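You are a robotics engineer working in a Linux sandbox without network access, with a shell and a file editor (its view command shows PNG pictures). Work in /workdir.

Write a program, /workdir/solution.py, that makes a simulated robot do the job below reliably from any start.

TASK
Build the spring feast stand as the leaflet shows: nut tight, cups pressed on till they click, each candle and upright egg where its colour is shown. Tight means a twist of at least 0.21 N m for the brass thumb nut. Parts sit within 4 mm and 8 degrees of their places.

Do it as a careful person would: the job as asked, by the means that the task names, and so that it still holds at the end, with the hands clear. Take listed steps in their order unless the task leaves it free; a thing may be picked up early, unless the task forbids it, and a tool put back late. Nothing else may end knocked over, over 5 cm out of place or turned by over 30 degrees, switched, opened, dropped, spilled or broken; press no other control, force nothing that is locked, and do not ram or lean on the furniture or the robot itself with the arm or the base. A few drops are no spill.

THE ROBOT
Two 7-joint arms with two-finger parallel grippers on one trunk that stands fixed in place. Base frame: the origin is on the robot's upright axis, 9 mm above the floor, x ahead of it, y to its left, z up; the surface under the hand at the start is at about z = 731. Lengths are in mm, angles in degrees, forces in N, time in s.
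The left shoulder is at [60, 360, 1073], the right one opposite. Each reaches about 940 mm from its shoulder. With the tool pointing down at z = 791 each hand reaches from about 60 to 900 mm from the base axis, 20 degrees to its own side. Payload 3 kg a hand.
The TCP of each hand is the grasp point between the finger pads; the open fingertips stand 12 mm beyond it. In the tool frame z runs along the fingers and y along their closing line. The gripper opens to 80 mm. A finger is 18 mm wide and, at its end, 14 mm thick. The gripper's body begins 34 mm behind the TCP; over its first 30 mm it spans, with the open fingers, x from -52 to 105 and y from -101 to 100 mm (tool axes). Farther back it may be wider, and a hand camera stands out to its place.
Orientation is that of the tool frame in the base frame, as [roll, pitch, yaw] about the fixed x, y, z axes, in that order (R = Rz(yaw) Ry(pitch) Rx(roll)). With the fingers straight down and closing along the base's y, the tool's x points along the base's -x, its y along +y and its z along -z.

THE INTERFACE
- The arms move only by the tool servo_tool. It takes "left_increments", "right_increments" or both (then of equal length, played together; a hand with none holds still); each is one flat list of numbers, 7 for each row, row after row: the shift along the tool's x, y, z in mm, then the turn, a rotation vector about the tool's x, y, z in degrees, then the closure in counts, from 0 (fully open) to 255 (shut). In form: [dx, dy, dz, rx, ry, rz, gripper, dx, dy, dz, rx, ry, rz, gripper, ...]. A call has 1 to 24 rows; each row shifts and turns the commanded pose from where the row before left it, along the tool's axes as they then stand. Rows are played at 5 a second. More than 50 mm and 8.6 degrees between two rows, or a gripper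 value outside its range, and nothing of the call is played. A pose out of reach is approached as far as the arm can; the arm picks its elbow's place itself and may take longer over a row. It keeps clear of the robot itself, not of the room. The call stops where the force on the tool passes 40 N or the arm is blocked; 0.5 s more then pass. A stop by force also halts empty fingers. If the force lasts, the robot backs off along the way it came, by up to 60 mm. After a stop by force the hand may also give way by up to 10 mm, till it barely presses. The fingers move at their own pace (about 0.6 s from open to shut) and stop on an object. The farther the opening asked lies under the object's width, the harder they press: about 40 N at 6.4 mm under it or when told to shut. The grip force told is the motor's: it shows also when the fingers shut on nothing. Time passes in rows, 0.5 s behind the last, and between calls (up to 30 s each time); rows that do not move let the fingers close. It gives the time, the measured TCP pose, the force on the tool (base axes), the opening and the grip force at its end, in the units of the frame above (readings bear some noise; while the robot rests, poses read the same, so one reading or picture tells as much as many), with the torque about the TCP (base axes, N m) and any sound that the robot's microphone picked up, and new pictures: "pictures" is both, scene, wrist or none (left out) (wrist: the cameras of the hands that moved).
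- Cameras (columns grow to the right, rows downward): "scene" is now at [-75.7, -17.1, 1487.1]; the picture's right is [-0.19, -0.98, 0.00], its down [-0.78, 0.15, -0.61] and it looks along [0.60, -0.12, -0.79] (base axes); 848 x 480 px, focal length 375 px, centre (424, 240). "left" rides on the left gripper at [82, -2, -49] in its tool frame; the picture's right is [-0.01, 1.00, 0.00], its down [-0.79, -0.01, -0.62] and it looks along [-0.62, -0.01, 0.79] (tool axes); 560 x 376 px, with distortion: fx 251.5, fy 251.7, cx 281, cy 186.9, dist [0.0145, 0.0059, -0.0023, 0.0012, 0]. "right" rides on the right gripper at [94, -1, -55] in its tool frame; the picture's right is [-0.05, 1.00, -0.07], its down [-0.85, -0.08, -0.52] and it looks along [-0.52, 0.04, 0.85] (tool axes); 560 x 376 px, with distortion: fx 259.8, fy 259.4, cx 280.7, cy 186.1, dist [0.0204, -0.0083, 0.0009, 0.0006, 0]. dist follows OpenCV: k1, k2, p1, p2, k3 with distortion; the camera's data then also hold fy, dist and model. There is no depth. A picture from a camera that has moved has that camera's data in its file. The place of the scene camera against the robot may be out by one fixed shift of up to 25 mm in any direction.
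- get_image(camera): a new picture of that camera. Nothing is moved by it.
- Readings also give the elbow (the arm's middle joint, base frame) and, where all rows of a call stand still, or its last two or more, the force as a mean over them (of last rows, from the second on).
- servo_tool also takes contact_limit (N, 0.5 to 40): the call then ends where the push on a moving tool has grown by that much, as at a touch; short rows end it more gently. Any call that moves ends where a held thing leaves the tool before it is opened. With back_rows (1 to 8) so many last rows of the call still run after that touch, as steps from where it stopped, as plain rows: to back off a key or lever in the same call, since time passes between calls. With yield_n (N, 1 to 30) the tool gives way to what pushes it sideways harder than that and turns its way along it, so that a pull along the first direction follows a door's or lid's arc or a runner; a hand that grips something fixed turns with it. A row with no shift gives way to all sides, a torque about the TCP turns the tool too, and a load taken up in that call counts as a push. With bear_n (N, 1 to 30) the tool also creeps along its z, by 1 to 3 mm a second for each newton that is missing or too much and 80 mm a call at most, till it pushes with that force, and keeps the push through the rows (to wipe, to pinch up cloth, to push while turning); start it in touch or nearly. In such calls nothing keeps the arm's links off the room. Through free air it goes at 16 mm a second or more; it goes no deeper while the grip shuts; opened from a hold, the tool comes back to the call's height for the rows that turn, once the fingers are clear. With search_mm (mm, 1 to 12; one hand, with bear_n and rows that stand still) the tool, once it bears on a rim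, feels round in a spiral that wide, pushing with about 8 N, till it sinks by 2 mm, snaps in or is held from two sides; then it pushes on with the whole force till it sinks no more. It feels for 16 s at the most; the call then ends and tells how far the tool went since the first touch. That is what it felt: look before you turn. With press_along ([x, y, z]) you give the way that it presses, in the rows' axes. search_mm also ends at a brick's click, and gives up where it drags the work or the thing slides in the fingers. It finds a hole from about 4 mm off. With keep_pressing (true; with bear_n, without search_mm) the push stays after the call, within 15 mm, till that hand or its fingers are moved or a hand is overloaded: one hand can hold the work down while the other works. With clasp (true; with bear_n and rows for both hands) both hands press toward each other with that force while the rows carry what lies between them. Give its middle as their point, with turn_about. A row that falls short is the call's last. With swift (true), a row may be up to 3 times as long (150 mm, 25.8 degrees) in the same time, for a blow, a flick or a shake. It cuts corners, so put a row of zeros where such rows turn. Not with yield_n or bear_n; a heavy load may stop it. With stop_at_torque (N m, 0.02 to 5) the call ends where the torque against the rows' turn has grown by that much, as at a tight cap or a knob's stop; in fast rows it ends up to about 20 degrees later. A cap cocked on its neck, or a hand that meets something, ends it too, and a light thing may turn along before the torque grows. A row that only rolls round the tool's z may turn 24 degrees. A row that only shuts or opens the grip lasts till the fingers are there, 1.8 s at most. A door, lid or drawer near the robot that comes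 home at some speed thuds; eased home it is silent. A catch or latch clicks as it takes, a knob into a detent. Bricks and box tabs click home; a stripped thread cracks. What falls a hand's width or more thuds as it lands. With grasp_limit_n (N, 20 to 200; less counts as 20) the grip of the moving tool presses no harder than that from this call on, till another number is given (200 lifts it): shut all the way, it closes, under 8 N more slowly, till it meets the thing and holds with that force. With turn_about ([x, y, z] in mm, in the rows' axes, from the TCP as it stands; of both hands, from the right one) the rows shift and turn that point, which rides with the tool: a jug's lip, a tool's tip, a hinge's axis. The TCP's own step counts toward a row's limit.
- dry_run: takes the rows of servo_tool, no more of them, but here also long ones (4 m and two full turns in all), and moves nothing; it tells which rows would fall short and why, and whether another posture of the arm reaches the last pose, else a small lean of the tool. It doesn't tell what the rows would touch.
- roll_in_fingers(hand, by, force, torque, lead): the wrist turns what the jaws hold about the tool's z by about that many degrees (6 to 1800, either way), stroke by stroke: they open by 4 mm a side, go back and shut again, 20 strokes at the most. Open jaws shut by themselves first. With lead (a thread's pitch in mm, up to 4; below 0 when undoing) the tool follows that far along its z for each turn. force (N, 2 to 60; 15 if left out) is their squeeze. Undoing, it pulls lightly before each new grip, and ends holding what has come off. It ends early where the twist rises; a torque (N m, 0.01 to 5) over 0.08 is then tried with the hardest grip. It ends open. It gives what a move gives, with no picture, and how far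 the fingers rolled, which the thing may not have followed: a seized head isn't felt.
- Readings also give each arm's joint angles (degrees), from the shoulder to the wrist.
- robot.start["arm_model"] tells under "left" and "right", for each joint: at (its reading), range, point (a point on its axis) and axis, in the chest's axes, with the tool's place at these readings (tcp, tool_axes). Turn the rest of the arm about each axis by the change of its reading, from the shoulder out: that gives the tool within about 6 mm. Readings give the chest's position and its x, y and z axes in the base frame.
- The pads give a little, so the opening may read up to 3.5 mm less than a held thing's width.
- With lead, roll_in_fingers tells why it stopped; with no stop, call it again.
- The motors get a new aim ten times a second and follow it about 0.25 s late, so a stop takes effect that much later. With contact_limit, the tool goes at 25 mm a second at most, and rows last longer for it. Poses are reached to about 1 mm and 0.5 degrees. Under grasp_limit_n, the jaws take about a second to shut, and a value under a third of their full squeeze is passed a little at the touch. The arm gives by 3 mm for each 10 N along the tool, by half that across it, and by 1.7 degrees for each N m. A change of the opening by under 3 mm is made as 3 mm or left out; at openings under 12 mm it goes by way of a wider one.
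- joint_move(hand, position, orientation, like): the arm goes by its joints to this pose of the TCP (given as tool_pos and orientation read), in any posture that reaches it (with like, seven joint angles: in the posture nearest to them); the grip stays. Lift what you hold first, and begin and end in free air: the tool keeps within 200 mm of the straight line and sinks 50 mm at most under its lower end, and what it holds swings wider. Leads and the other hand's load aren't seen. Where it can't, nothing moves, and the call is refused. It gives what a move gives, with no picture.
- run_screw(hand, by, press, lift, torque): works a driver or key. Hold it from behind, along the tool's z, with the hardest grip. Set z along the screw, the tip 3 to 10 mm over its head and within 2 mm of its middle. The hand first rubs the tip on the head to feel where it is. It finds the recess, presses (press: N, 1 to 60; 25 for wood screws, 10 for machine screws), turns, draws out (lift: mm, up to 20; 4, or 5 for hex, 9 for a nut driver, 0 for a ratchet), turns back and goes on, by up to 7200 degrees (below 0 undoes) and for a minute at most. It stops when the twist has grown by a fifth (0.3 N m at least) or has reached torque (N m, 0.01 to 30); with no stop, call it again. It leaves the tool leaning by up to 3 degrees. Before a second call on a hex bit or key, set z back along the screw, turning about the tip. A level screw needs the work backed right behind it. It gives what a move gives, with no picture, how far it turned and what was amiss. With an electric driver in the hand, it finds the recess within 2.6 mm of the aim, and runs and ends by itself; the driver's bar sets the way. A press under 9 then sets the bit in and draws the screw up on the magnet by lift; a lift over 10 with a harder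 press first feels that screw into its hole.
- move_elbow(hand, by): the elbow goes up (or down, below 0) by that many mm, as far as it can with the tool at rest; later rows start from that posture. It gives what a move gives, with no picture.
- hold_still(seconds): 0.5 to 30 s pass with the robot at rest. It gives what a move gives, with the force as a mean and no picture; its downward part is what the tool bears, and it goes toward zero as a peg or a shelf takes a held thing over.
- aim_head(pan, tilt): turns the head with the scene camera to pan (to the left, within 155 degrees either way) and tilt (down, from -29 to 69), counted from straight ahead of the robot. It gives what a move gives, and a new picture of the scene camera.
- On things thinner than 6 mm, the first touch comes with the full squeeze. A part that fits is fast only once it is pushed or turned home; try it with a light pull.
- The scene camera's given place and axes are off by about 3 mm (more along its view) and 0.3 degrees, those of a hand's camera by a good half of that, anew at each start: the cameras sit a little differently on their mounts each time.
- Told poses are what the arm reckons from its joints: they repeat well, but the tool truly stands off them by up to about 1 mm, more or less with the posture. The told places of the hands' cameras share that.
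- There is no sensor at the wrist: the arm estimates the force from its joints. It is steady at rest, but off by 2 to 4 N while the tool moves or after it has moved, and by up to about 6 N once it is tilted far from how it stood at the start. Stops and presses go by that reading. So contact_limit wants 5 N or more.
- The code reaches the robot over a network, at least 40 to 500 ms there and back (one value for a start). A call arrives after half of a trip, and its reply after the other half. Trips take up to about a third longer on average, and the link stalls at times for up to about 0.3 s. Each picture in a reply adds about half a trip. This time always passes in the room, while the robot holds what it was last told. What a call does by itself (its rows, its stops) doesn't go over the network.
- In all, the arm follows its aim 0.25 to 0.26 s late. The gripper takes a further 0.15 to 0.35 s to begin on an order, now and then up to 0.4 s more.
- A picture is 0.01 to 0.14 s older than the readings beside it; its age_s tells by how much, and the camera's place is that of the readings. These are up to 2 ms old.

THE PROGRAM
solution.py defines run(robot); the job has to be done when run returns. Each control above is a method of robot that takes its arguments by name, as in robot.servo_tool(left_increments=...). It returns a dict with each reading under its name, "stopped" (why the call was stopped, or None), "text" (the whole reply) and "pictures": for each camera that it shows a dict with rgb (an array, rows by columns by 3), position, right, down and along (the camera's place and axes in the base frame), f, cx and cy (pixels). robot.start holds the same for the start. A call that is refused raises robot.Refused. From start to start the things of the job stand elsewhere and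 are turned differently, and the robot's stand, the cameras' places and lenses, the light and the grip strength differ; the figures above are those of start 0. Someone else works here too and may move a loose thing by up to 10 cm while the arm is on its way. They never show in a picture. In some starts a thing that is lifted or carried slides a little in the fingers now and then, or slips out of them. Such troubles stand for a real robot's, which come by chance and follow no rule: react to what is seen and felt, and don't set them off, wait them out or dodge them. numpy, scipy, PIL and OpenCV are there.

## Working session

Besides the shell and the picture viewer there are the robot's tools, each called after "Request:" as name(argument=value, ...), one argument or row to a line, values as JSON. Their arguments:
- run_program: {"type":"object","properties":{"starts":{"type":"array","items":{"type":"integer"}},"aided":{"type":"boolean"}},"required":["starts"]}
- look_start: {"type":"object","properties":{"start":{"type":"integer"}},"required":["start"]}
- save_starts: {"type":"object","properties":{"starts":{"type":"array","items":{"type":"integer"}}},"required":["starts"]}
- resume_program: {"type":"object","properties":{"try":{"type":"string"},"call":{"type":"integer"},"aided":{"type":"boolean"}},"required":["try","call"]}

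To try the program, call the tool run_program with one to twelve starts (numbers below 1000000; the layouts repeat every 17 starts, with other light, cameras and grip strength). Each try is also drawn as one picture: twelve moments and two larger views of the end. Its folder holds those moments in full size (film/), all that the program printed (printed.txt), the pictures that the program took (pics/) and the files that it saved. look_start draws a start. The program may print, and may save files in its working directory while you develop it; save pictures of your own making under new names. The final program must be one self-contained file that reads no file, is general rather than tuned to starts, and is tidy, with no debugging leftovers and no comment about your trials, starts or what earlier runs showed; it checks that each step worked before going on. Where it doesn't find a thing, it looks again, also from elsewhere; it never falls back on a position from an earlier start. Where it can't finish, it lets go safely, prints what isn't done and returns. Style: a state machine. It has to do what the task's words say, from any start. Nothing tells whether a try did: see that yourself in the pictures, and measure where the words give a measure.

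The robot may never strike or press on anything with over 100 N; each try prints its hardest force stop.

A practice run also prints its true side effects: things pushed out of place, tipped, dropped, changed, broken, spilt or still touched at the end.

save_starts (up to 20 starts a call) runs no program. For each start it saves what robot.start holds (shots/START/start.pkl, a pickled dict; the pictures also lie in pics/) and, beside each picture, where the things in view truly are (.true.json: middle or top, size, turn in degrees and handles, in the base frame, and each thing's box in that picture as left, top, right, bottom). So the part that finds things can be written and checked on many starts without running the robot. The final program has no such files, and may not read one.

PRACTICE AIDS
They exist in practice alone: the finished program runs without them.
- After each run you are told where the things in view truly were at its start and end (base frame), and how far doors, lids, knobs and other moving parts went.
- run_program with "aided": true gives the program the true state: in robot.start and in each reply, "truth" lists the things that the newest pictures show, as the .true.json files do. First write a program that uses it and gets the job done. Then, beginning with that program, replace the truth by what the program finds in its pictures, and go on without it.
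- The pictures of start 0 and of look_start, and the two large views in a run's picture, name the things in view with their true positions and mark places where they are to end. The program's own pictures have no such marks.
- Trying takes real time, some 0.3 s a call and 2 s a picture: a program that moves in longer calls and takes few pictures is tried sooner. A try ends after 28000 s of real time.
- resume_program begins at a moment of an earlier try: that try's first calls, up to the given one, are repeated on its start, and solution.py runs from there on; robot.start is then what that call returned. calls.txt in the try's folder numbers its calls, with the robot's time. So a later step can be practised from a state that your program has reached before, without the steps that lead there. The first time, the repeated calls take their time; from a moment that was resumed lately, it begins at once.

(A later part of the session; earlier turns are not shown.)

Request:
run_program(
  starts=[25,26,27,28,29,31],
  aided=true,
)

```text
start 25: the program ran to its end; ended at 1110 s after 556 calls; force stops 0; side effects: none; picture: runs/020_start25/film.png
truly, at the start (base frame, mm): copper feast stand middle [447.0, -52.0, 808.0], turned -82.0 degrees; walnut hub block middle [341.0, 252.0, 762.0], turned -99.0 degrees; copper top dish middle [381.0, 345.0, 766.0], turned 97.0 degrees; ribboned wheat pot middle [389.0, 172.0, 796.0], turned 34.0 degrees; brass candle arm middle [621.0, 271.0, 757.0], turned -109.0 degrees; red feast candle middle [515.0, -477.0, 794.0], turned -67.0 degrees; red wooden egg middle [436.0, -325.0, 780.0], turned 98.0 degrees; brass candle arm middle [511.0, 152.0, 766.0], turned -166.0 degrees; yellow feast candle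 middle [549.0, -380.0, 794.0], turned -159.0 degrees; yellow wooden egg middle [435.0, -392.0, 780.0], turned -32.0 degrees; brass candle arm middle [425.0, 461.0, 757.0], turned -142.0 degrees; green feast candle middle [530.0, -327.0, 794.0], turned -164.0 degrees; green wooden egg middle [368.0, -453.0, 778.0], turned -157.0 degrees; brass candle arm middle [531.0, 393.0, 764.0], turned -95.0 degrees; blue feast candle middle [516.0, -246.0, 794.0], turned 2.0 degrees; blue wooden egg middle [255.0, 20.0, 769.0], turned 105.0 degrees
truly, at the end (base frame, mm): copper feast stand middle [448.0, -49.0, 808.0], turned -82.0 degrees; copper top dish middle [448.0, -50.0, 861.0], turned 76.0 degrees; ribboned wheat pot middle [389.0, 172.0, 796.0], turned 34.0 degrees; brass candle arm middle [458.0, -107.0, 845.0], turned -80.0 degrees; red feast candle middle [514.0, -477.0, 794.0], turned -67.0 degrees; red wooden egg middle [499.0, 19.0, 776.0], turned 68.0 degrees; brass candle arm middle [505.0, -39.0, 845.0], turned 11.0 degrees; yellow feast candle middle [549.0, -380.0, 794.0], turned -159.0 degrees; yellow wooden egg middle [380.0, 1.0, 776.0], turned -91.0 degrees; brass candle arm middle [391.0, -60.0, 845.0], turned -169.0 degrees; green feast candle middle [530.0, -326.0, 794.0], turned -164.0 degrees; green wooden egg middle [397.0, -117.0, 776.0], turned -98.0 degrees; brass candle arm middle [437.0, 8.0, 846.0], turned 101.0 degrees; blue feast candle middle [515.0, -246.0, 794.0], turned 2.0 degrees; blue wooden egg middle [516.0, -100.0, 776.0], turned 88.0 degrees; brass thumb nut middle [448.0, -49.0, 868.0], turned -85.0 degrees
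Not done: cup, pot, yellow candle, green

start 26: the program ran to its end; ended at 750 s after 332 calls; force stops 0; side effects: none; picture: runs/020_start26/film.png
truly, at the start (base frame, mm): copper feast stand middle [540.0, -142.0, 800.0], turned -82.0 degrees; copper top dish middle [489.0, 277.0, 760.0], turned -125.0 degrees; ribboned wheat pot middle [503.0, 63.0, 788.0], turned 0.0 degrees; brass candle arm middle [713.0, -23.0, 752.0], turned -66.0 degrees; red feast candle middle [595.0, -382.0, 787.0], turned 43.0 degrees; red wooden egg middle [398.0, -570.0, 763.0], turned -136.0 degrees; brass candle arm middle [674.0, 57.0, 745.0], turned -171.0 degrees; blue feast candle middle [602.0, -346.0, 787.0], turned 162.0 degrees; blue wooden egg middle [679.0, -366.0, 763.0], turned -85.0 degrees; brass candle arm middle [815.0, 235.0, 752.0], turned 135.0 degrees; green feast candle middle [557.0, -476.0, 787.0], turned 65.0 degrees; green wooden egg middle [504.0, -392.0, 773.0], turned -124.0 degrees; brass candle arm middle [365.0, 27.0, 752.0], turned -89.0 degrees; yellow feast candle middle [542.0, -540.0, 787.0], turned 32.0 degrees; yellow wooden egg middle [493.0, -454.0, 773.0], turned 121.0 degrees; brass thumb nut middle [442.0, 394.0, 746.0], turned 94.0 degrees
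truly, at the end (base frame, mm): copper feast stand middle [540.0, -142.0, 800.0], turned -82.0 degrees; walnut hub block middle [540.0, -143.0, 827.0], turned 98.0 degrees; copper top dish middle [489.0, 277.0, 760.0], turned -125.0 degrees; ribboned wheat pot middle [503.0, 63.0, 788.0], turned 0.0 degrees; brass candle arm middle [548.0, -197.0, 833.0], turned -82.0 degrees; red feast candle middle [596.0, -382.0, 787.0], turned 44.0 degrees; brass candle arm middle [674.0, 57.0, 745.0], turned -171.0 degrees; blue feast candle middle [602.0, -346.0, 787.0], turned 162.0 degrees; blue wooden egg middle [477.0, -95.0, 770.0], turned 140.0 degrees; brass candle arm middle [486.0, -150.0, 836.0], turned -172.0 degrees; green feast candle middle [557.0, -475.0, 787.0], turned 65.0 degrees; green wooden egg middle [493.0, -206.0, 770.0], turned -178.0 degrees; brass candle arm middle [594.0, -135.0, 835.0], turned 8.0 degrees; yellow feast candle middle [543.0, -540.0, 787.0], turned 32.0 degrees; yellow wooden egg middle [604.0, -190.0, 770.0], turned -166.0 degrees; brass thumb nut middle [442.0, 394.0, 746.0], turned 94.0 degrees
Not done: arm, dish, nut, cup, cup, cup,

start 27: the program ran to its end; ended at 1572 s after 749 calls; force stops 0; side effects: none; picture: runs/020_start27/film.png
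truly, at the start (base frame, mm): copper feast stand middle [495.0, 27.0, 796.0], turned -76.0 degrees; walnut hub block middle [386.0, 295.0, 750.0], turned 118.0 degrees; copper top dish middle [403.0, 417.0, 754.0], turned 154.0 degrees; ribboned wheat pot middle [534.0, 385.0, 784.0], turned -13.0 degrees; brass candle arm middle [652.0, 469.0, 745.0], turned 112.0 degrees; red feast candle middle [630.0, -376.0, 782.0], turned 25.0 degrees; red wooden egg middle [531.0, -341.0, 768.0], turned -57.0 degrees; brass candle arm middle [673.0, 163.0, 745.0], turned -91.0 degrees; blue feast candle middle [593.0, -198.0, 782.0], turned -116.0 degrees; blue wooden egg middle [317.0, -38.0, 757.0], turned -14.0 degrees; brass candle arm middle [732.0, 384.0, 745.0], turned 173.0 degrees; green feast candle middle [596.0, -260.0, 782.0], turned 147.0 degrees; green wooden egg middle [435.0, -327.0, 766.0], turned 146.0 degrees; brass candle arm middle [451.0, 212.0, 754.0], turned 172.0 degrees; yellow feast candle middle [602.0, -342.0, 782.0], turned -7.0 degrees; yellow wooden egg middle [525.0, -275.0, 768.0], turned -149.0 degrees
truly, at the end (base frame, mm): copper feast stand middle [501.0, 30.0, 796.0], turned -84.0 degrees; copper top dish middle [502.0, 30.0, 848.0], turned -93.0 degrees; ribboned wheat pot middle [502.0, 28.0, 892.0], turned -28.0 degrees; brass candle arm middle [495.0, 87.0, 833.0], turned 95.0 degrees; red feast candle middle [510.0, -66.0, 896.0], turned 47.0 degrees; red wooden egg middle [555.0, 95.0, 764.0], turned -91.0 degrees; brass candle arm middle [559.0, 35.0, 833.0], turned 6.0 degrees; blue feast candle middle [596.0, 39.0, 896.0], turned -102.0 degrees; blue wooden egg middle [435.0, 83.0, 764.0], turned -37.0 degrees;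 brass candle arm middle [506.0, -28.0, 833.0], turned -84.0 degrees; green feast candle middle [492.0, 125.0, 896.0], turned 171.0 degrees; green wooden egg middle [447.0, -36.0, 764.0], turned 152.0 degrees; brass candle arm middle [443.0, 24.0, 833.0], turned -174.0 degrees; yellow feast candle middle [406.0, 20.0, 897.0], turned 35.0 degrees; yellow wooden egg middle [566.0, -24.0, 764.0], turned -159.0 degrees; brass candle cup middle [407.0, 20.0, 860.0], turned 82.0 degrees
The feast stand is built.

start 28: the program ran to its end; ended at 417 s after 225 calls; force stops 0; side effects: kh arm3 is still touched; picture: runs/020_start28/film.png
truly, at the start (base frame, mm): copper feast stand middle [550.0, 81.0, 807.0], turned -96.0 degrees; walnut hub block middle [401.0, 346.0, 760.0], turned -154.0 degrees; copper top dish middle [424.0, 444.0, 764.0], turned -86.0 degrees; ribboned wheat pot middle [342.0, 172.0, 785.0], turned -89.0 degrees; brass candle arm middle [656.0, 518.0, 755.0], turned 114.0 degrees; red feast candle middle [648.0, -358.0, 793.0], turned -57.0 degrees; red wooden egg middle [749.0, -363.0, 767.0], turned -149.0 degrees; brass candle arm middle [688.0, 190.0, 755.0], turned -79.0 degrees; blue feast candle middle [628.0, -269.0, 793.0], turned 3.0 degrees; blue wooden egg middle [518.0, -90.0, 776.0], turned -115.0 degrees; brass candle arm middle [346.0, 564.0, 755.0], turned 32.0 degrees; green feast candle middle [656.0, -128.0, 793.0], turned 93.0 degrees; green wooden egg middle [558.0, -191.0, 779.0], turned -155.0 degrees; brass candle arm middle [411.0, 269.0, 763.0], turned 69.0 degrees; yellow feast candle middle [650.0, -224.0, 793.0], turned 49.0 degrees; yellow wooden egg middle [555.0, -259.0, 779.0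], turned 158.0 degrees
truly, at the end (base frame, mm): copper feast stand middle [550.0, 82.0, 807.0], turned -96.0 degrees; ribboned wheat pot middle [342.0, 172.0, 785.0], turned -89.0 degrees; red feast candle middle [648.0, -359.0, 793.0], turned -56.0 degrees; brass candle arm middle [688.0, 190.0, 755.0], turned -79.0 degrees; blue feast candle middle [628.0, -270.0, 793.0], turned 3.0 degrees; blue wooden egg middle [495.0, 148.0, 775.0], turned -162.0 degrees; green feast candle middle [656.0, -128.0, 793.0], turned 93.0 degrees; green wooden egg middle [483.0, 27.0, 775.0], turned -89.0 degrees; brass candle arm middle [410.0, 268.0, 813.0], turned 69.0 degrees; yellow feast candle middle [650.0, -225.0, 793.0], turned 49.0 degrees; yellow wooden egg middle [604.0, 15.0, 775.0], turned 128.0 degrees; brass candle cup middle [381.0, -5.0, 756.0], turned -39.0 degrees; brass candle cup middle [479.0, -157.0, 765.0], turned 5.0 degrees; brass candle cup middle [569.0, -363.0, 765.0], turned 170.0 degrees; brass candle cup middle [710.0, -211.0, 757.0], turned 102.0 degrees; brass parts board middle [497.0, 405.0, 756.0], turned -81.0 degrees
Not done: arm, arm, dish, nut, cup, cup,

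start 29: the program ran to its end; ended at 1132 s after 640 calls; force stops 0; side effects: none; picture: runs/020_start29/film.png
truly, at the start (base frame, mm): copper feast stand middle [576.0, -26.0, 797.0], turned -96.0 degrees; walnut hub block middle [449.0, 273.0, 751.0], turned 73.0 degrees; copper top dish middle [478.0, 376.0, 755.0], turned 88.0 degrees; ribboned wheat pot middle [667.0, 156.0, 784.0], turned -94.0 degrees; brass candle arm middle [840.0, 299.0, 747.0], turned 19.0 degrees; red feast candle middle [645.0, -279.0, 783.0], turned 151.0 degrees; red wooden egg middle [531.0, -494.0, 758.0], turned -148.0 degrees; brass candle arm middle [744.0, 191.0, 747.0], turned 97.0 degrees; blue feast candle middle [665.0, -220.0, 783.0], turned -154.0 degrees; blue wooden egg middle [745.0, -299.0, 758.0], turned -76.0 degrees; brass candle arm middle [728.0, 411.0, 749.0], turned -5.0 degrees; green feast candle middle [692.0, -417.0, 783.0], turned 109.0 degrees; green wooden egg middle [591.0, -364.0, 769.0], turned -26.0 degrees; brass candle arm middle [452.0, 467.0, 747.0], turned 34.0 degrees; yellow feast candle middle [693.0, -330.0, 783.0], turned -132.0 degrees; yellow wooden egg middle [583.0, -298.0, 769.0], turned 147.0 degrees
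truly, at the end (base frame, mm): copper feast stand middle [575.0, -25.0, 797.0], turned -96.0 degrees; copper top dish middle [575.0, -25.0, 849.0], turned -19.0 degrees; ribboned wheat pot middle [575.0, -27.0, 891.0], turned -109.0 degrees; brass candle arm middle [518.0, -20.0, 833.0], turned 174.0 degrees; red feast candle middle [567.0, -123.0, 896.0], turned 162.0 degrees; red wooden egg middle [640.0, 27.0, 765.0], turned 1.0 degrees; brass candle arm middle [581.0, 32.0, 833.0], turned 84.0 degrees; blue feast candle middle [669.0, -35.0, 896.0], turned -145.0 degrees; blue wooden egg middle [523.0, 40.0, 765.0], turned 105.0 degrees; brass candle arm middle [569.0, -83.0, 833.0], turned -96.0 degrees; green feast candle middle [586.0, 69.0, 896.0], turned 138.0 degrees; green wooden egg middle [510.0, -77.0, 765.0], turned -37.0 degrees; brass candle arm middle [632.0, -31.0, 833.0], turned -6.0 degrees; yellow feast candle middle [481.0, -16.0, 896.0], turned -113.0 degrees; yellow wooden egg middle [628.0, -90.0, 765.0], turned 158.0 degrees; brass candle cup middle [668.0, -35.0, 859.0], turned 126.0 degrees
The feast stand is built.

start 31: the program ran to its end; ended at 810 s after 358 calls; force stops 0; side effects: none; picture: runs/020_start31/film.png
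truly, at the start (base frame, mm): copper feast stand middle [484.0, 116.0, 805.0], turned -101.0 degrees; walnut hub block middle [332.0, 377.0, 761.0], turned -143.0 degrees; copper top dish middle [336.0, 493.0, 764.0], turned 137.0 degrees; ribboned wheat pot middle [311.0, 204.0, 784.0], turned 153.0 degrees; brass candle arm middle [639.0, 581.0, 756.0], turned -52.0 degrees; red feast candle middle [568.0, -120.0, 791.0], turned -159.0 degrees; red wooden egg middle [700.0, -263.0, 767.0], turned -56.0 degrees; brass candle arm middle [479.0, 265.0, 756.0], turned -172.0 degrees; yellow feast candle middle [611.0, -224.0, 791.0], turned -17.0 degrees; yellow wooden egg middle [525.0, -248.0, 778.0], turned -35.0 degrees; brass candle arm middle [397.0, 627.0, 756.0], turned -91.0 degrees; green feast candle middle [611.0, -273.0, 791.0], turned -154.0 degrees; green wooden egg middle [508.0, -187.0, 777.0], turned 9.0 degrees; brass candle arm middle [394.0, 338.0, 765.0], turned -2.0 degrees; blue feast candle middle [579.0, -173.0, 791.0], turned 125.0 degrees; blue wooden egg middle [725.0, -198.0, 767.0], turned 172.0 degrees
truly, at the end (base frame, mm): copper feast stand middle [484.0, 116.0, 805.0], turned -101.0 degrees; walnut hub block middle [332.0, 377.0, 761.0], turned -143.0 degrees; copper top dish middle [336.0, 493.0, 764.0], turned 137.0 degrees; ribboned wheat pot middle [311.0, 204.0, 784.0], turned 153.0 degrees; brass candle arm middle [639.0, 581.0, 756.0], turned -52.0 degrees; red feast candle middle [568.0, -120.0, 791.0], turned -159.0 degrees; red wooden egg middle [551.0, 162.0, 774.0], turned 87.0 degrees; brass candle arm middle [479.0, 265.0, 756.0], turned -172.0 degrees; yellow feast candle middle [611.0, -224.0, 791.0],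 turned -17.0 degrees; yellow wooden egg middle [439.0, 183.0, 774.0], turned -125.0 degrees; brass candle arm middle [397.0, 627.0, 756.0], turned -91.0 degrees; green feast candle middle [611.0, -273.0, 791.0], turned -154.0 degrees; green wooden egg middle [418.0, 71.0, 774.0], turned -5.0 degrees; brass candle arm middle [394.0, 338.0, 765.0], turned -2.0 degrees; blue feast candle middle [579.0, -173.0, 791.0], turned 125.0 degrees; blue wooden egg middle [493.0, -443.0, 761.0], turned 126.0 degrees
Not done: blue egg, hub, arm, arm, arm,
```

```bash
cd /workdir && tail -3 /tmp/mon.txt; ps aux | grep -v grep | grep -E "mon|sleep" | head; ls runs | tail -12; wc -l src/*.py
```

```text
22:20:16
Mem:            3984         516        3511          13         161        3467
 22:20:16 up  5:36,  0 users,  load average: 0.08, 0.12, 0.19
root      4323  0.3  0.0      0     0 ?        I    20:27   0:22 [kdamond.0]
agent     5124  0.0  0.0   7696  3452 ?        S    22:20   0:00 sleep 120
017_start21
017_start23
017_start24
018_start23
018_start25
019_start23
020_start25
020_start26
020_start27
020_start28
020_start29
020_start31
  109 src/a_geometry.py
  242 src/b_shapes.py
  299 src/c_vision.py
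  176 src/d_robot.py
  330 src/e_scene.py
  288 src/f_plan.py
  513 src/g_job.py
 1957 total
```

```bash
cd /workdir && cat src/g_job.py
```

```text
# ---------------------------------------------------------------- the job

# For each kind of part: the squeeze (N), how far above its seat it can first touch, and how far short it may stop.
SQUEEZE = {"egg": 35, "hub": 40, "arm": 200, "dish": 200, "nut": 200, "cup": 200, "pot": 20, "candle": 30}
LEAD_IN = {"egg": 14, "hub": 48, "arm": 19, "dish": 28, "nut": 14, "cup": 8, "pot": 15, "candle": 21}
SHORT = {"egg": 3, "hub": 3, "arm": 3.5, "dish": 3, "nut": 9.5, "cup": 6, "pot": 4, "candle": 5}
TOUCH, GUARD = 6.5, 9.0  # N, at which a move ends when seating a part, and when reaching for one
NUT_PRESS, CUP_PRESS = 12.0, 28.0
NUT_TIGHT, NUT_LIMIT = 0.25, 0.7  # N m, which the nut has to withstand, and at which a stroke is cut short
PECKS = [(0, 0), (1.1, 0), (-1.1, 0), (0, 1), (0, -1), (2.2, 0), (-2.2, 0), (1.1, 1), (-1.1, -1), (1.1, -1), (-1.1, 1)]
SURVEY_HEIGHT = 1090.0
SURVEY = [(430, 370, 12), (430, 110, 15), (400, 110, 40), (450, 370, 38)]  # x, y to the hand's side, camera pitch
OVERTRAVEL = 16.0  # how far under its place a part's seat is felt for
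MOST_OFF, MOST_LEAN = 3.5, 6.5
MOST_TROUBLES, MOST_ROUNDS, MOST_STROKES = 12, 16, 30  # for one seat


@dataclass(eq=False)
class Seat:
    """Where a part belongs, as a pose on the stand or on the part that fills the parent seat."""
    kind: str
    colour: str
    offset: Pose
    parent: "Seat" = None
    thing: Thing = None
    done: bool = False

    def __str__(self):
        return f"{self.colour} {self.kind}" if self.colour else self.kind

    def pose(self, stand):
        return (self.parent.thing.pose if self.parent else stand.pose) @ self.offset

    def ideal(self, stand):
        return (self.parent.ideal(stand) if self.parent else stand.pose) @ self.offset


def leaflet_steps(scale, egg_colours, candle_colours):
    """The seats, in the leaflet's order."""
    def seat(kind, at, R=np.eye(3), colour=None, parent=None):
        return Seat(kind, colour, Pose(scale * at, R), parent)

    top = (FLANGE_TOP + HUB_HEIGHT) * Z
    eggs = [seat("egg", at + EGG_SEAT * Z, colour=colour) for at, colour in zip(RING_PLACES, egg_colours)]
    arms = [seat("arm", top + SOCKET_CIRCLE * R[:, 0], R) for R in QUARTERS]
    cups = [seat("cup", vec(ARM_REACH, 0, DISC_TOP), parent=arm) for arm in arms]
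    candles = [seat("candle", CUP_FLOOR * Z, colour=colour, parent=cup) for cup, colour in zip(cups, candle_colours)]
    return [*eggs, seat("hub", FLANGE_TOP * Z), *arms, seat("dish", top), seat("nut", top + DISH_FLOOR * Z),
            *cups, seat("pot", top + DISH_FLOOR * Z), *candles]


class State(Enum):
    SURVEY = auto()
    READ_LEAFLET = auto()
    CHOOSE = auto()
    SEARCH = auto()
    LOCATE = auto()
    PLAN = auto()
    PICK = auto()
    SET_ASIDE = auto()
    ALIGN = auto()
    INSERT = auto()
    TIGHTEN = auto()
    PRESS = auto()
    RELEASE = auto()
    VERIFY = auto()
    INSPECT = auto()
    RECOVER = auto()
    FINISH = auto()
    END = auto()


class Builder:
    """The state machine. Each state is the method of its name, and returns the next state."""

    def __init__(self, robot):
        readings = dict(robot.start)
        self.robot, self.hands = robot, [Hand(name, robot, readings) for name in ("left", "right")]
        self.hand, self.scene, self.seats, self.troubles = self.hands[0], None, [], 0
        self.seat = self.thing = self.option = None
        self.rounds, self.misses, self.rest_force, self.gripped, self.inspected = 0, 0, ORIGIN, None, False

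    def run(self, state=State.SURVEY):
        while state is not State.END:
            try:
                state = getattr(self, state.name.lower())()
            except (Trouble, self.robot.Refused) as trouble:
                print(f"{state.name.lower()} ({self.seat or 'start'}): {trouble}")
                self.troubles += 1
                state = State.RECOVER if self.troubles <= MOST_TROUBLES else State.FINISH
                if self.troubles > MOST_TROUBLES + 3:
                    state = State.END
        missing = [str(seat) for seat in self.seats if not seat.done] if self.seats else ["everything"]
        print("Not done: " + ", ".join(missing) if missing else "The feast stand is built.")

    # ---- moving and looking

    def planner(self, *ignore, hand=None):
        return Planner(self.scene, hand or self.hand, ignore, self.troubles)

    def travel(self, rows, hand=None):
        hand = hand or self.hand
        if not rows:
            raise Trouble("no free way for the hand")
        reply = hand.play(rows)
        if reply["stopped"] or norm(hand.pose.p - rows[-1].p) > 8:
            raise Trouble(reply["stopped"] or "the hand fell short of its goal")

    def home(self, hand):
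        y = np.clip(self.scene.stand.pose.p[1] + 460 * hand.side, -520, 520)
        return Pose([450, y, self.scene.z + 330], DOWN)

    def park(self, hand):
        if norm(hand.pose.p - self.home(hand).p) > 30:
            self.travel(self.planner(hand=hand).route(self.home(hand)), hand)
            hand.lift_elbow()

    def use(self, hand):
        self.hand = hand
        self.park(next(other for other in self.hands if other is not hand))

    def hand_for(self, point):
        """The hand on the point's side of the table."""
        return self.hands[int(point[1] < 0.7 * self.scene.stand.pose.p[1])]

    def observe(self, points, own=(), count=2, **options):
        """Views of the points from several sides."""
        views = []
        for _ in range(count):
            self.travel(self.planner().viewpoint(points, self.scene.things(*own), views, **options))
            views.append(self.hand.look())
        return views

    def approach(self, option, back):
        """Brings the tool to this offset from the option's pose."""
        planner = self.planner()
        self.travel(planner.route(option.tool.shifted(back), [option.tool, option.tool.shifted(40 * Z)]))

    def creep(self, goal, limit):
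        """Goes slowly to the goal, or till a touch. Gives the distance that is left."""
        self.hand.play(between(self.hand.aim, goal, 2.5, 2.0), contact_limit=limit)
        return norm(self.hand.pose.p - goal.p)

    def ease_off(self):
        """Lifts the tool till it no longer presses."""
        for _ in range(3):
            push = self.hand.force[2] - self.rest_force[2]
            if push > 4:
                self.hand.move(self.hand.aim.shifted(0.45 * (push - 1) * Z), pace=0.1)

    def track_stand(self, views):
        """Follows the stand in the views; if it isn't there, looks for it from higher up."""
        scene = self.scene
        if not scene.track_stand(views):
            views = self.observe(scene.stand.pose(circle(120, 10, 8)), scene.things(), count=3, distance=380)
            if not scene.track_stand(views):
                fit = find_stand(views)
                if fit.support > 0.3:
                    scene.move_stand(Pose([*fit.pose.p[:2], scene.stand.pose.p[2]], fit.pose.R))
                raise Trouble("the stand is not where it was")

    def let_go(self):
        """Opens the fingers and draws them back off the part."""
        hand = self.hand
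        self.ease_off()
        hand.load = None
        hand.grip(self.option.width + NARROW_SPARE)
        hand.move(hand.aim @ Pose(-40 * Z), pace=0.15)
        return self.thing

    # ---- states

    def survey(self):
        height = max(SURVEY_HEIGHT, *(hand.pose.p[2] for hand in self.hands))
        for hand in self.hands:
            hand.move(Pose([*hand.pose.p[:2], height], DOWN), pace=0.7)
        for hand in sorted(self.hands, key=lambda hand: -hand.side * hand.pose.p[1]):
            hand.move(Pose([450, 370 * hand.side, height], DOWN), pace=0.7)
        views = []
        for hand in self.hands:
            pictures = []
            for x, y, pitch in SURVEY:
                lean = angle(hand.mount.R[:, 2], Z) - pitch + 4 * self.troubles
                hand.move(Pose([x, y * hand.side, height], turn(Y, lean) @ DOWN))
                pictures.append(hand.picture())
            hand.calibrate(pictures)
            views += [hand.view(picture) for picture in pictures]
        scene = Scene(views)
        if scene.stand.quality < 0.4 or scene.leaflet.quality < 0.75:
            raise Trouble("the stand or the leaflet was not found")
        scene.detect(views)
        scene.fittings = find_fittings(views, scene.table, scene.things())
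        self.scene = scene
        return State.READ_LEAFLET

    def read_leaflet(self):
        """Reads the colours from close by, and measures the stand there."""
        scene, stand, leaflet = self.scene, self.scene.stand, self.scene.leaflet
        self.use(self.hand_for(leaflet.pose.p - 50 * Y))
        view, = self.observe(leaflet.pose(circle(PLAN_RADIUS - 6, 0, 8)), [leaflet], count=1, distance=190)
        eggs = read_colours(view, leaflet, RING_PLACES)
        candles = read_colours(view, leaflet, [(SOCKET_CIRCLE + ARM_REACH) * R[:, 0] for R in QUARTERS])
        if not (eggs and candles):
            raise Trouble("the leaflet's colours are unclear")
        views = self.observe(stand.pose(circle(100, 10, 8)), [stand], count=3, distance=270)
        fit = fit_shape(stand.shape, stand.pose, views, scene.things(stand), (5, 5, 5, 0.001, 0.001, 3), stretch=0.02)
        scene.rescale(fit.pose, fit.scale)
        self.seats, self.troubles = leaflet_steps(scene.scale, eggs, candles), 0
        return State.CHOOSE

    def places(self):
        """The poses in which the next part may go on the stand."""
        seats = [seat for seat in self.seats if str(seat) == str(self.seat) and not seat.thing]
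        return [Place(pose, seat) for seat in seats for pose in same_poses(seat.kind, seat.pose(self.scene.stand))]

    def choose(self):
        """Takes up the leaflet's next step, with the part that is the easiest to get at."""
        self.seat = next((seat for seat in self.seats if not seat.done), None)
        if not self.seat:
            return State.INSPECT
        self.rounds += 1
        if self.rounds > MOST_ROUNDS:
            return State.FINISH
        if self.seat.thing:
            return State.VERIFY
        wanted = sum(str(seat) == str(self.seat) and not seat.thing for seat in self.seats)
        candidates = sorted((t for t in self.scene.loose if str(t) == str(self.seat)), key=lambda t: -t.quality)[:wanted]
        if not candidates:
            return State.SEARCH
        costs = {}
        for thing in candidates if len(candidates) > 1 else ():
            option = self.planner(thing, hand=self.hand_for(thing.centre)).transfer(thing, self.places())
            costs[thing] = option.cost if option else math.inf
            if costs[thing] < 35:
                break
        self.thing = min(costs, key=costs.get, default=candidates[0])
        return State.LOCATE

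    def search(self):
        """Looks over the table from nearer by, till the wanted part shows up."""
        scene = self.scene
        spots = scene.table(vec(*itertools.product((-90, 110, 310), (-480, -240, 0, 240, 480), [20])))
        for spot in sorted(spots, key=lambda spot: norm(spot - self.hand.pose.p)):
            if not scene.leaflet.shape.contains(scene.leaflet.pose.local(spot)):
                self.use(self.hand_for(spot))
                scene.review(self.observe(circle(100, 0, 8, spot), scene.things(scene.leaflet), distance=280))
                if any(str(thing) == str(self.seat) for thing in scene.loose):
                    return State.CHOOSE
        self.troubles += 3
        raise Trouble("the part is nowhere to be seen")

    def locate(self):
        """Measures the part and its neighbours from close by."""
        scene, last_seen = self.scene, self.thing.centre
        self.use(self.hand_for(last_seen))
        scene.review(self.observe(self.thing.pose(self.thing.shape.core[:12]), [self.thing]))
        near = [t for t in scene.loose if str(t) == str(self.thing) and norm(t.centre - last_seen) < 30]
        if not near:
            raise Trouble("the part is not where it was")
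        self.thing = max(near, key=lambda thing: thing.quality)
        return State.PLAN

    def plan(self):
        """Finds a hand and a grasp that take the part to its seat, or else to a better spot."""
        thing = self.thing
        self.hand.lift_elbow()
        planners = [self.planner(thing, hand=hand) for hand in sorted(self.hands, key=lambda hand: hand is not self.hand)
                    if hand is self.hand or hand.side * (thing.centre - self.scene.stand.pose.p)[1] > -200]
        for direct, planner in itertools.product((True, False), planners):
            self.option = planner.transfer(thing, self.places() if direct else planner.free_places(thing))
            if self.option:
                self.use(planner.hand)
                return State.PICK
        raise Trouble("there is no room to take the part")

    def pick(self):
        scene, hand, thing, option = self.scene, self.hand, self.thing, self.option
        hand.grip(option.width + option.spare)
        self.travel(option.rows)
        view, others = hand.look(), scene.things(thing)
        if view.sees(thing.pose(thing.shape.core), others).mean() > 0.3:
            now = refit(thing, [view], others, slack=(3, 3, 0.1, 1, 1, 3))
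            if now.quality < 0.2 or norm(now.centre - thing.centre) > 3:
                raise Trouble("the part is not where it was")
        if self.creep(option.tool, GUARD) > 3:
            raise Trouble("the hand met something on its way to the part")
        hand.grip(0, grasp_limit_n=SQUEEZE[thing.kind])
        if abs(hand.width - option.width) > 4.5 or hand.width < 1:
            raise Trouble("the fingers missed the part")
        scene.loose.remove(thing)
        beside = hand.pose.local(option.tool.p) * (1, 0, 1)  # along the closing line, the pads centre the part
        hand.load, hand.hold, hand.held_width = thing, (option.tool.inverse @ thing.pose).shifted(beside), hand.width
        self.gripped, self.misses = hand.look(), 0
        hand.move(hand.aim.shifted(50 * Z), pace=0.15)
        return State.ALIGN if option.place.seat else State.SET_ASIDE

    def plan_put(self, places):
        grasp = Grasp(0.0, self.hand.hold.inverse, self.option.width)
        option = self.planner().best_option(places, grasp, (NARROW_SPARE,))
        if not option:
            raise Trouble("there is no room to put the part down")
        self.option = option

    def set_aside(self):
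        hand = self.hand
        self.measure_hold(hand.look())
        self.plan_put(self.planner().free_places(hand.load))
        self.approach(self.option, 25 * Z)
        self.rest_force = hand.force
        self.creep(self.option.tool.shifted(-10 * Z), TOUCH)
        self.scene.loose.append(self.let_go())
        return State.CHOOSE

    def align(self):
        """Brings the part over its seat, and measures both."""
        scene, hand = self.scene, self.hand
        self.plan_put(self.places())
        seat = self.seat = self.option.place.seat
        relative = seat.pose(scene.stand).inverse @ self.option.place.pose
        mouth = seat.pose(scene.stand)(circle(8, LEAD_IN[seat.kind] if seat.kind != "arm" else 2, 6))
        views = self.observe(mouth, [scene.stand, seat.parent and seat.parent.thing], R=self.option.tool.R)
        slid = self.measure_hold(views[-1])
        self.track_stand(views)
        target = self.refine_seat(seat, views)
        if slid:
            self.plan_put([Place(pose, seat) for pose in same_poses(seat.kind, target)])
        else:
            self.option = replace(self.option, tool=target @ relative @ hand.hold.inverse)
        return State.INSERT

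    def measure_hold(self, view):
        """Finds how the part lies in the fingers. Tells whether it has slid."""
        return False

    def refine_seat(self, seat, views):
        """The seat's pose, from the very part that forms it."""
        scene, stand = self.scene, self.scene.stand
        pose = seat.pose(stand)
        if seat.kind in ("egg", "pot"):
            return pose
        if seat.kind == "cup":
            former, slack = seat.parent.thing, (0.2, 0.1, 0.1, 0.2, 1, 3)
        elif seat.kind == "candle":
            former, slack = seat.parent.thing, (4, 4, 1, 0.5, 0.5, 0.01)
        elif seat.kind == "arm":
            former, slack = next(t for t in scene.built if t.kind == "hub"), (1, 1, 0.05, 0.01, 0.01, 3)
        else:
            former, slack = scene.thing("post", None, stand.pose), (1, 1, 0.05, 0.001, 0.001, 0.1)
        others = scene.things(former, stand if former.kind == "post" else None)
        fresh = refit(former, views, others, slack=slack, frame=former.pose, reaches=(12, 6, 3, 2) if seat.parent else (4, 3, 2))
        if fresh.quality > 0.2:
            pose = fresh.pose @ former.pose.inverse @ pose
            former.pose = fresh.pose
        return pose

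    def insert(self):
        """Lowers the part till it touches; where that is too early, tries a little to the sides."""
        hand, kind, tool = self.hand, self.seat.kind, self.option.tool
        axis = self.seat.pose(self.scene.stand).R[:, 2]
        self.approach(self.option, (LEAD_IN[kind] + 20) * axis)
        height, hand.heard = LEAD_IN[kind] + 5, ""
        for dx, dy in PECKS:
            aim = tool.shifted(turn(Z, spin_of(tool.R)) @ vec(dx, dy, 0))
            hand.move(aim.shifted(height * axis), pace=0.1, contact_limit=GUARD)
            self.rest_force = hand.force
            if self.creep(aim.shifted(-OVERTRAVEL * axis), TOUCH) < 1:
                raise Trouble("the part met no seat")
            short = (hand.pose.p - tool.p) @ axis
            if short < SHORT[kind]:
                return {"nut": State.TIGHTEN, "cup": State.PRESS}.get(kind, State.RELEASE)
            height = short + 5
            hand.move(hand.aim.shifted(5 * axis), pace=0.1)
        raise Trouble("the part does not go into its seat")

    def tighten(self):
        """Screws the nut down in strokes, pressing so that the stand doesn't turn along.

        Once the nut is tight, the fingers slide round it, and the press makes them sink as they do.
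        """
        hand = self.hand
        hand.load = None
        for stroke in range(MOST_STROKES):
            height = hand.pose.p[2]
            reply = hand.twist(max(hand.roll_left(1), 20), bear_n=NUT_PRESS if stroke else 6, stop_at_torque=NUT_LIMIT)
            resisted = reply["stopped"] or height - hand.pose.p[2] > 3
            self.regrip_nut()
            if resisted:
                if self.nut_twist() >= NUT_TIGHT:
                    return State.RELEASE
                self.regrip_nut()
        raise Trouble("the nut does not get tight")

    def regrip_nut(self):
        hand, seated = self.hand, self.option.tool
        self.ease_off()
        hand.grip(self.option.width + NARROW_SPARE)
        over = vec(*seated.p[:2], max(hand.pose.p[2], seated.p[2] + 1.5))
        hand.move(Pose(over, hand.aim.R))
        hand.twist(-hand.roll_left(-1), 14)
        hand.move(Pose(over, turn(Z, spin_of(hand.pose.R)) @ DOWN))
        hand.grip(0, grasp_limit_n=SQUEEZE["nut"])
        if abs(hand.width - hand.held_width) > 3:
            raise Trouble("the nut has come off the rod")

    def nut_twist(self, degrees=35):
        """The twist that the nut withstands; none if it still turns.

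        Sliding fingers go the way of their force, so its part round the nut
        is to the press as their way round the nut is to their sinking.
        """
        hand, radius = self.hand, self.option.width / 2
        hand.rest(5, bear_n=NUT_PRESS, keep_pressing=True)
        height = hand.pose.p[2]
        hand.twist(degrees, 12, bear_n=NUT_PRESS)
        sunk = height - hand.pose.p[2]
        return NUT_PRESS * radius * math.radians(degrees) / sunk * radius / 1000 if sunk > 1.2 else 0.0

    def press(self):
        """Presses the cup along its peg, which leans outward as the arm gives, till it snaps."""
        hand, arm = self.hand, self.seat.parent.ideal(self.scene.stand)
        foot = [float(v) for v in hand.hold.p]
        for rock in (0, 3, 3, -9, 3):
            rows = [hand.aim @ Pose(R=turn(arm.R[:, 1] @ hand.aim.R, rock * k / 12)) for k in range(1, 13)]
            hand.play(rows, bear_n=CUP_PRESS, turn_about=foot)
            if "snap" in hand.heard:
                break
        self.ease_off()
        if "snap" not in hand.heard:
            raise Trouble("the cup did not snap on")
        askew = heading(arm.local(hand.load.pose.p))  # the arm has play in the hub
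        hand.move(hand.aim.turned(turn(Z, -askew), arm.p), pace=0.1)
        return State.RELEASE

    def release(self):
        self.seat.thing = self.let_go()
        self.scene.built.append(self.seat.thing)
        return State.VERIFY

    def sight(self, seat, views):
        """The seat's part as the views show it, and whether that is in its place."""
        thing, place = seat.thing, seat.pose(self.scene.stand)
        joint = EGG_WAIST * Z if seat.kind == "egg" else ORIGIN
        slack = (0.3, 0.3, 0.02, 3, 3, 3) if len(views) == 1 else (2, 2, 2, 10, 10, 10)
        starts = thing.pose, min(same_poses(seat.kind, place), key=lambda pose: norm(pose.R - thing.pose.R))
        seen = max((refit(replace(thing, pose=pose), views, self.scene.things(thing), slack=slack, frame=Pose(pose(joint)))
                    for pose in starts), key=lambda fit: fit.quality)
        off, lean = norm(seen.pose(joint) - place(joint)), angle(seen.pose.R[:, 2], place.R[:, 2])
        return seen, seat.kind == "cup" or off < MOST_OFF and lean < MOST_LEAN

    def verify(self):
        """Looks whether the part sits in its place. If it doesn't, it counts as loose again."""
        scene, seat = self.scene, self.seat
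        self.thing = thing = seat.thing
        views = [self.hand.look()]
        scene.track_stand(views)
        seen, in_place = self.sight(seat, views)
        if not (in_place and seen.quality > 0.45):
            views = self.observe(thing.pose(thing.shape.core[:12]), [thing])
            self.track_stand(views)
            seen, in_place = self.sight(seat, views)
        if in_place or seen.quality > GOOD_ENOUGH:
            thing.pose = seen.pose
        if seen.quality > 0.15 and (in_place or seen.quality <= GOOD_ENOUGH):
            seat.done, self.troubles, self.rounds = True, 0, 0
            return State.CHOOSE
        seat.thing = None
        scene.built.remove(thing)
        if seen.quality <= GOOD_ENOUGH:
            raise Trouble("the part has left its seat")
        print(f"The {thing} sits askew, and is set anew.")
        scene.loose.append(thing)
        self.rounds += 1
        return State.PLAN if self.rounds <= MOST_ROUNDS else State.FINISH

    def inspect(self):
        """Looks the whole stand over, in case a later step has upset an earlier one."""
        scene = self.scene
        if self.inspected:
            return State.FINISH
        views = self.observe(scene.stand.pose(circle(90, 100, 8)), scene.things(scene.leaflet), count=4, distance=300)
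        self.track_stand(views)
        for seat in self.seats:
            if seat.kind in ("egg", "pot", "candle"):
                seen, in_place = self.sight(seat, views)
                seat.done = in_place and seen.quality > GOOD_ENOUGH
        self.inspected = True
        return State.CHOOSE

    def recover(self):
        """Backs the hand off, and goes on from what it still holds."""
        hand = self.hand
        if not self.scene:
            return State.SURVEY
        if hand.load:
            planner = self.planner()
            if planner.gaps(hand.pose, planner.boxes, 15).min() < 15:
                hand.move(hand.aim.shifted(30 * Z), pace=0.15)
            self.misses += 1
            return State.ALIGN if self.option.place.seat and self.misses < 2 else State.SET_ASIDE
        hand.grip(max(hand.opening, hand.width + NARROW_SPARE * (hand.opening == 0)))
        hand.move(hand.aim @ Pose(-30 * Z), pace=0.15)
        return State.CHOOSE if self.seats else State.READ_LEAFLET

    def finish(self):
        if self.hand.load:
            self.set_aside()
        for hand in (self.hand, *self.hands) if self.scene else ():
            self.park(hand)
        return State.END


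def run(robot):
    Builder(robot).run()
```

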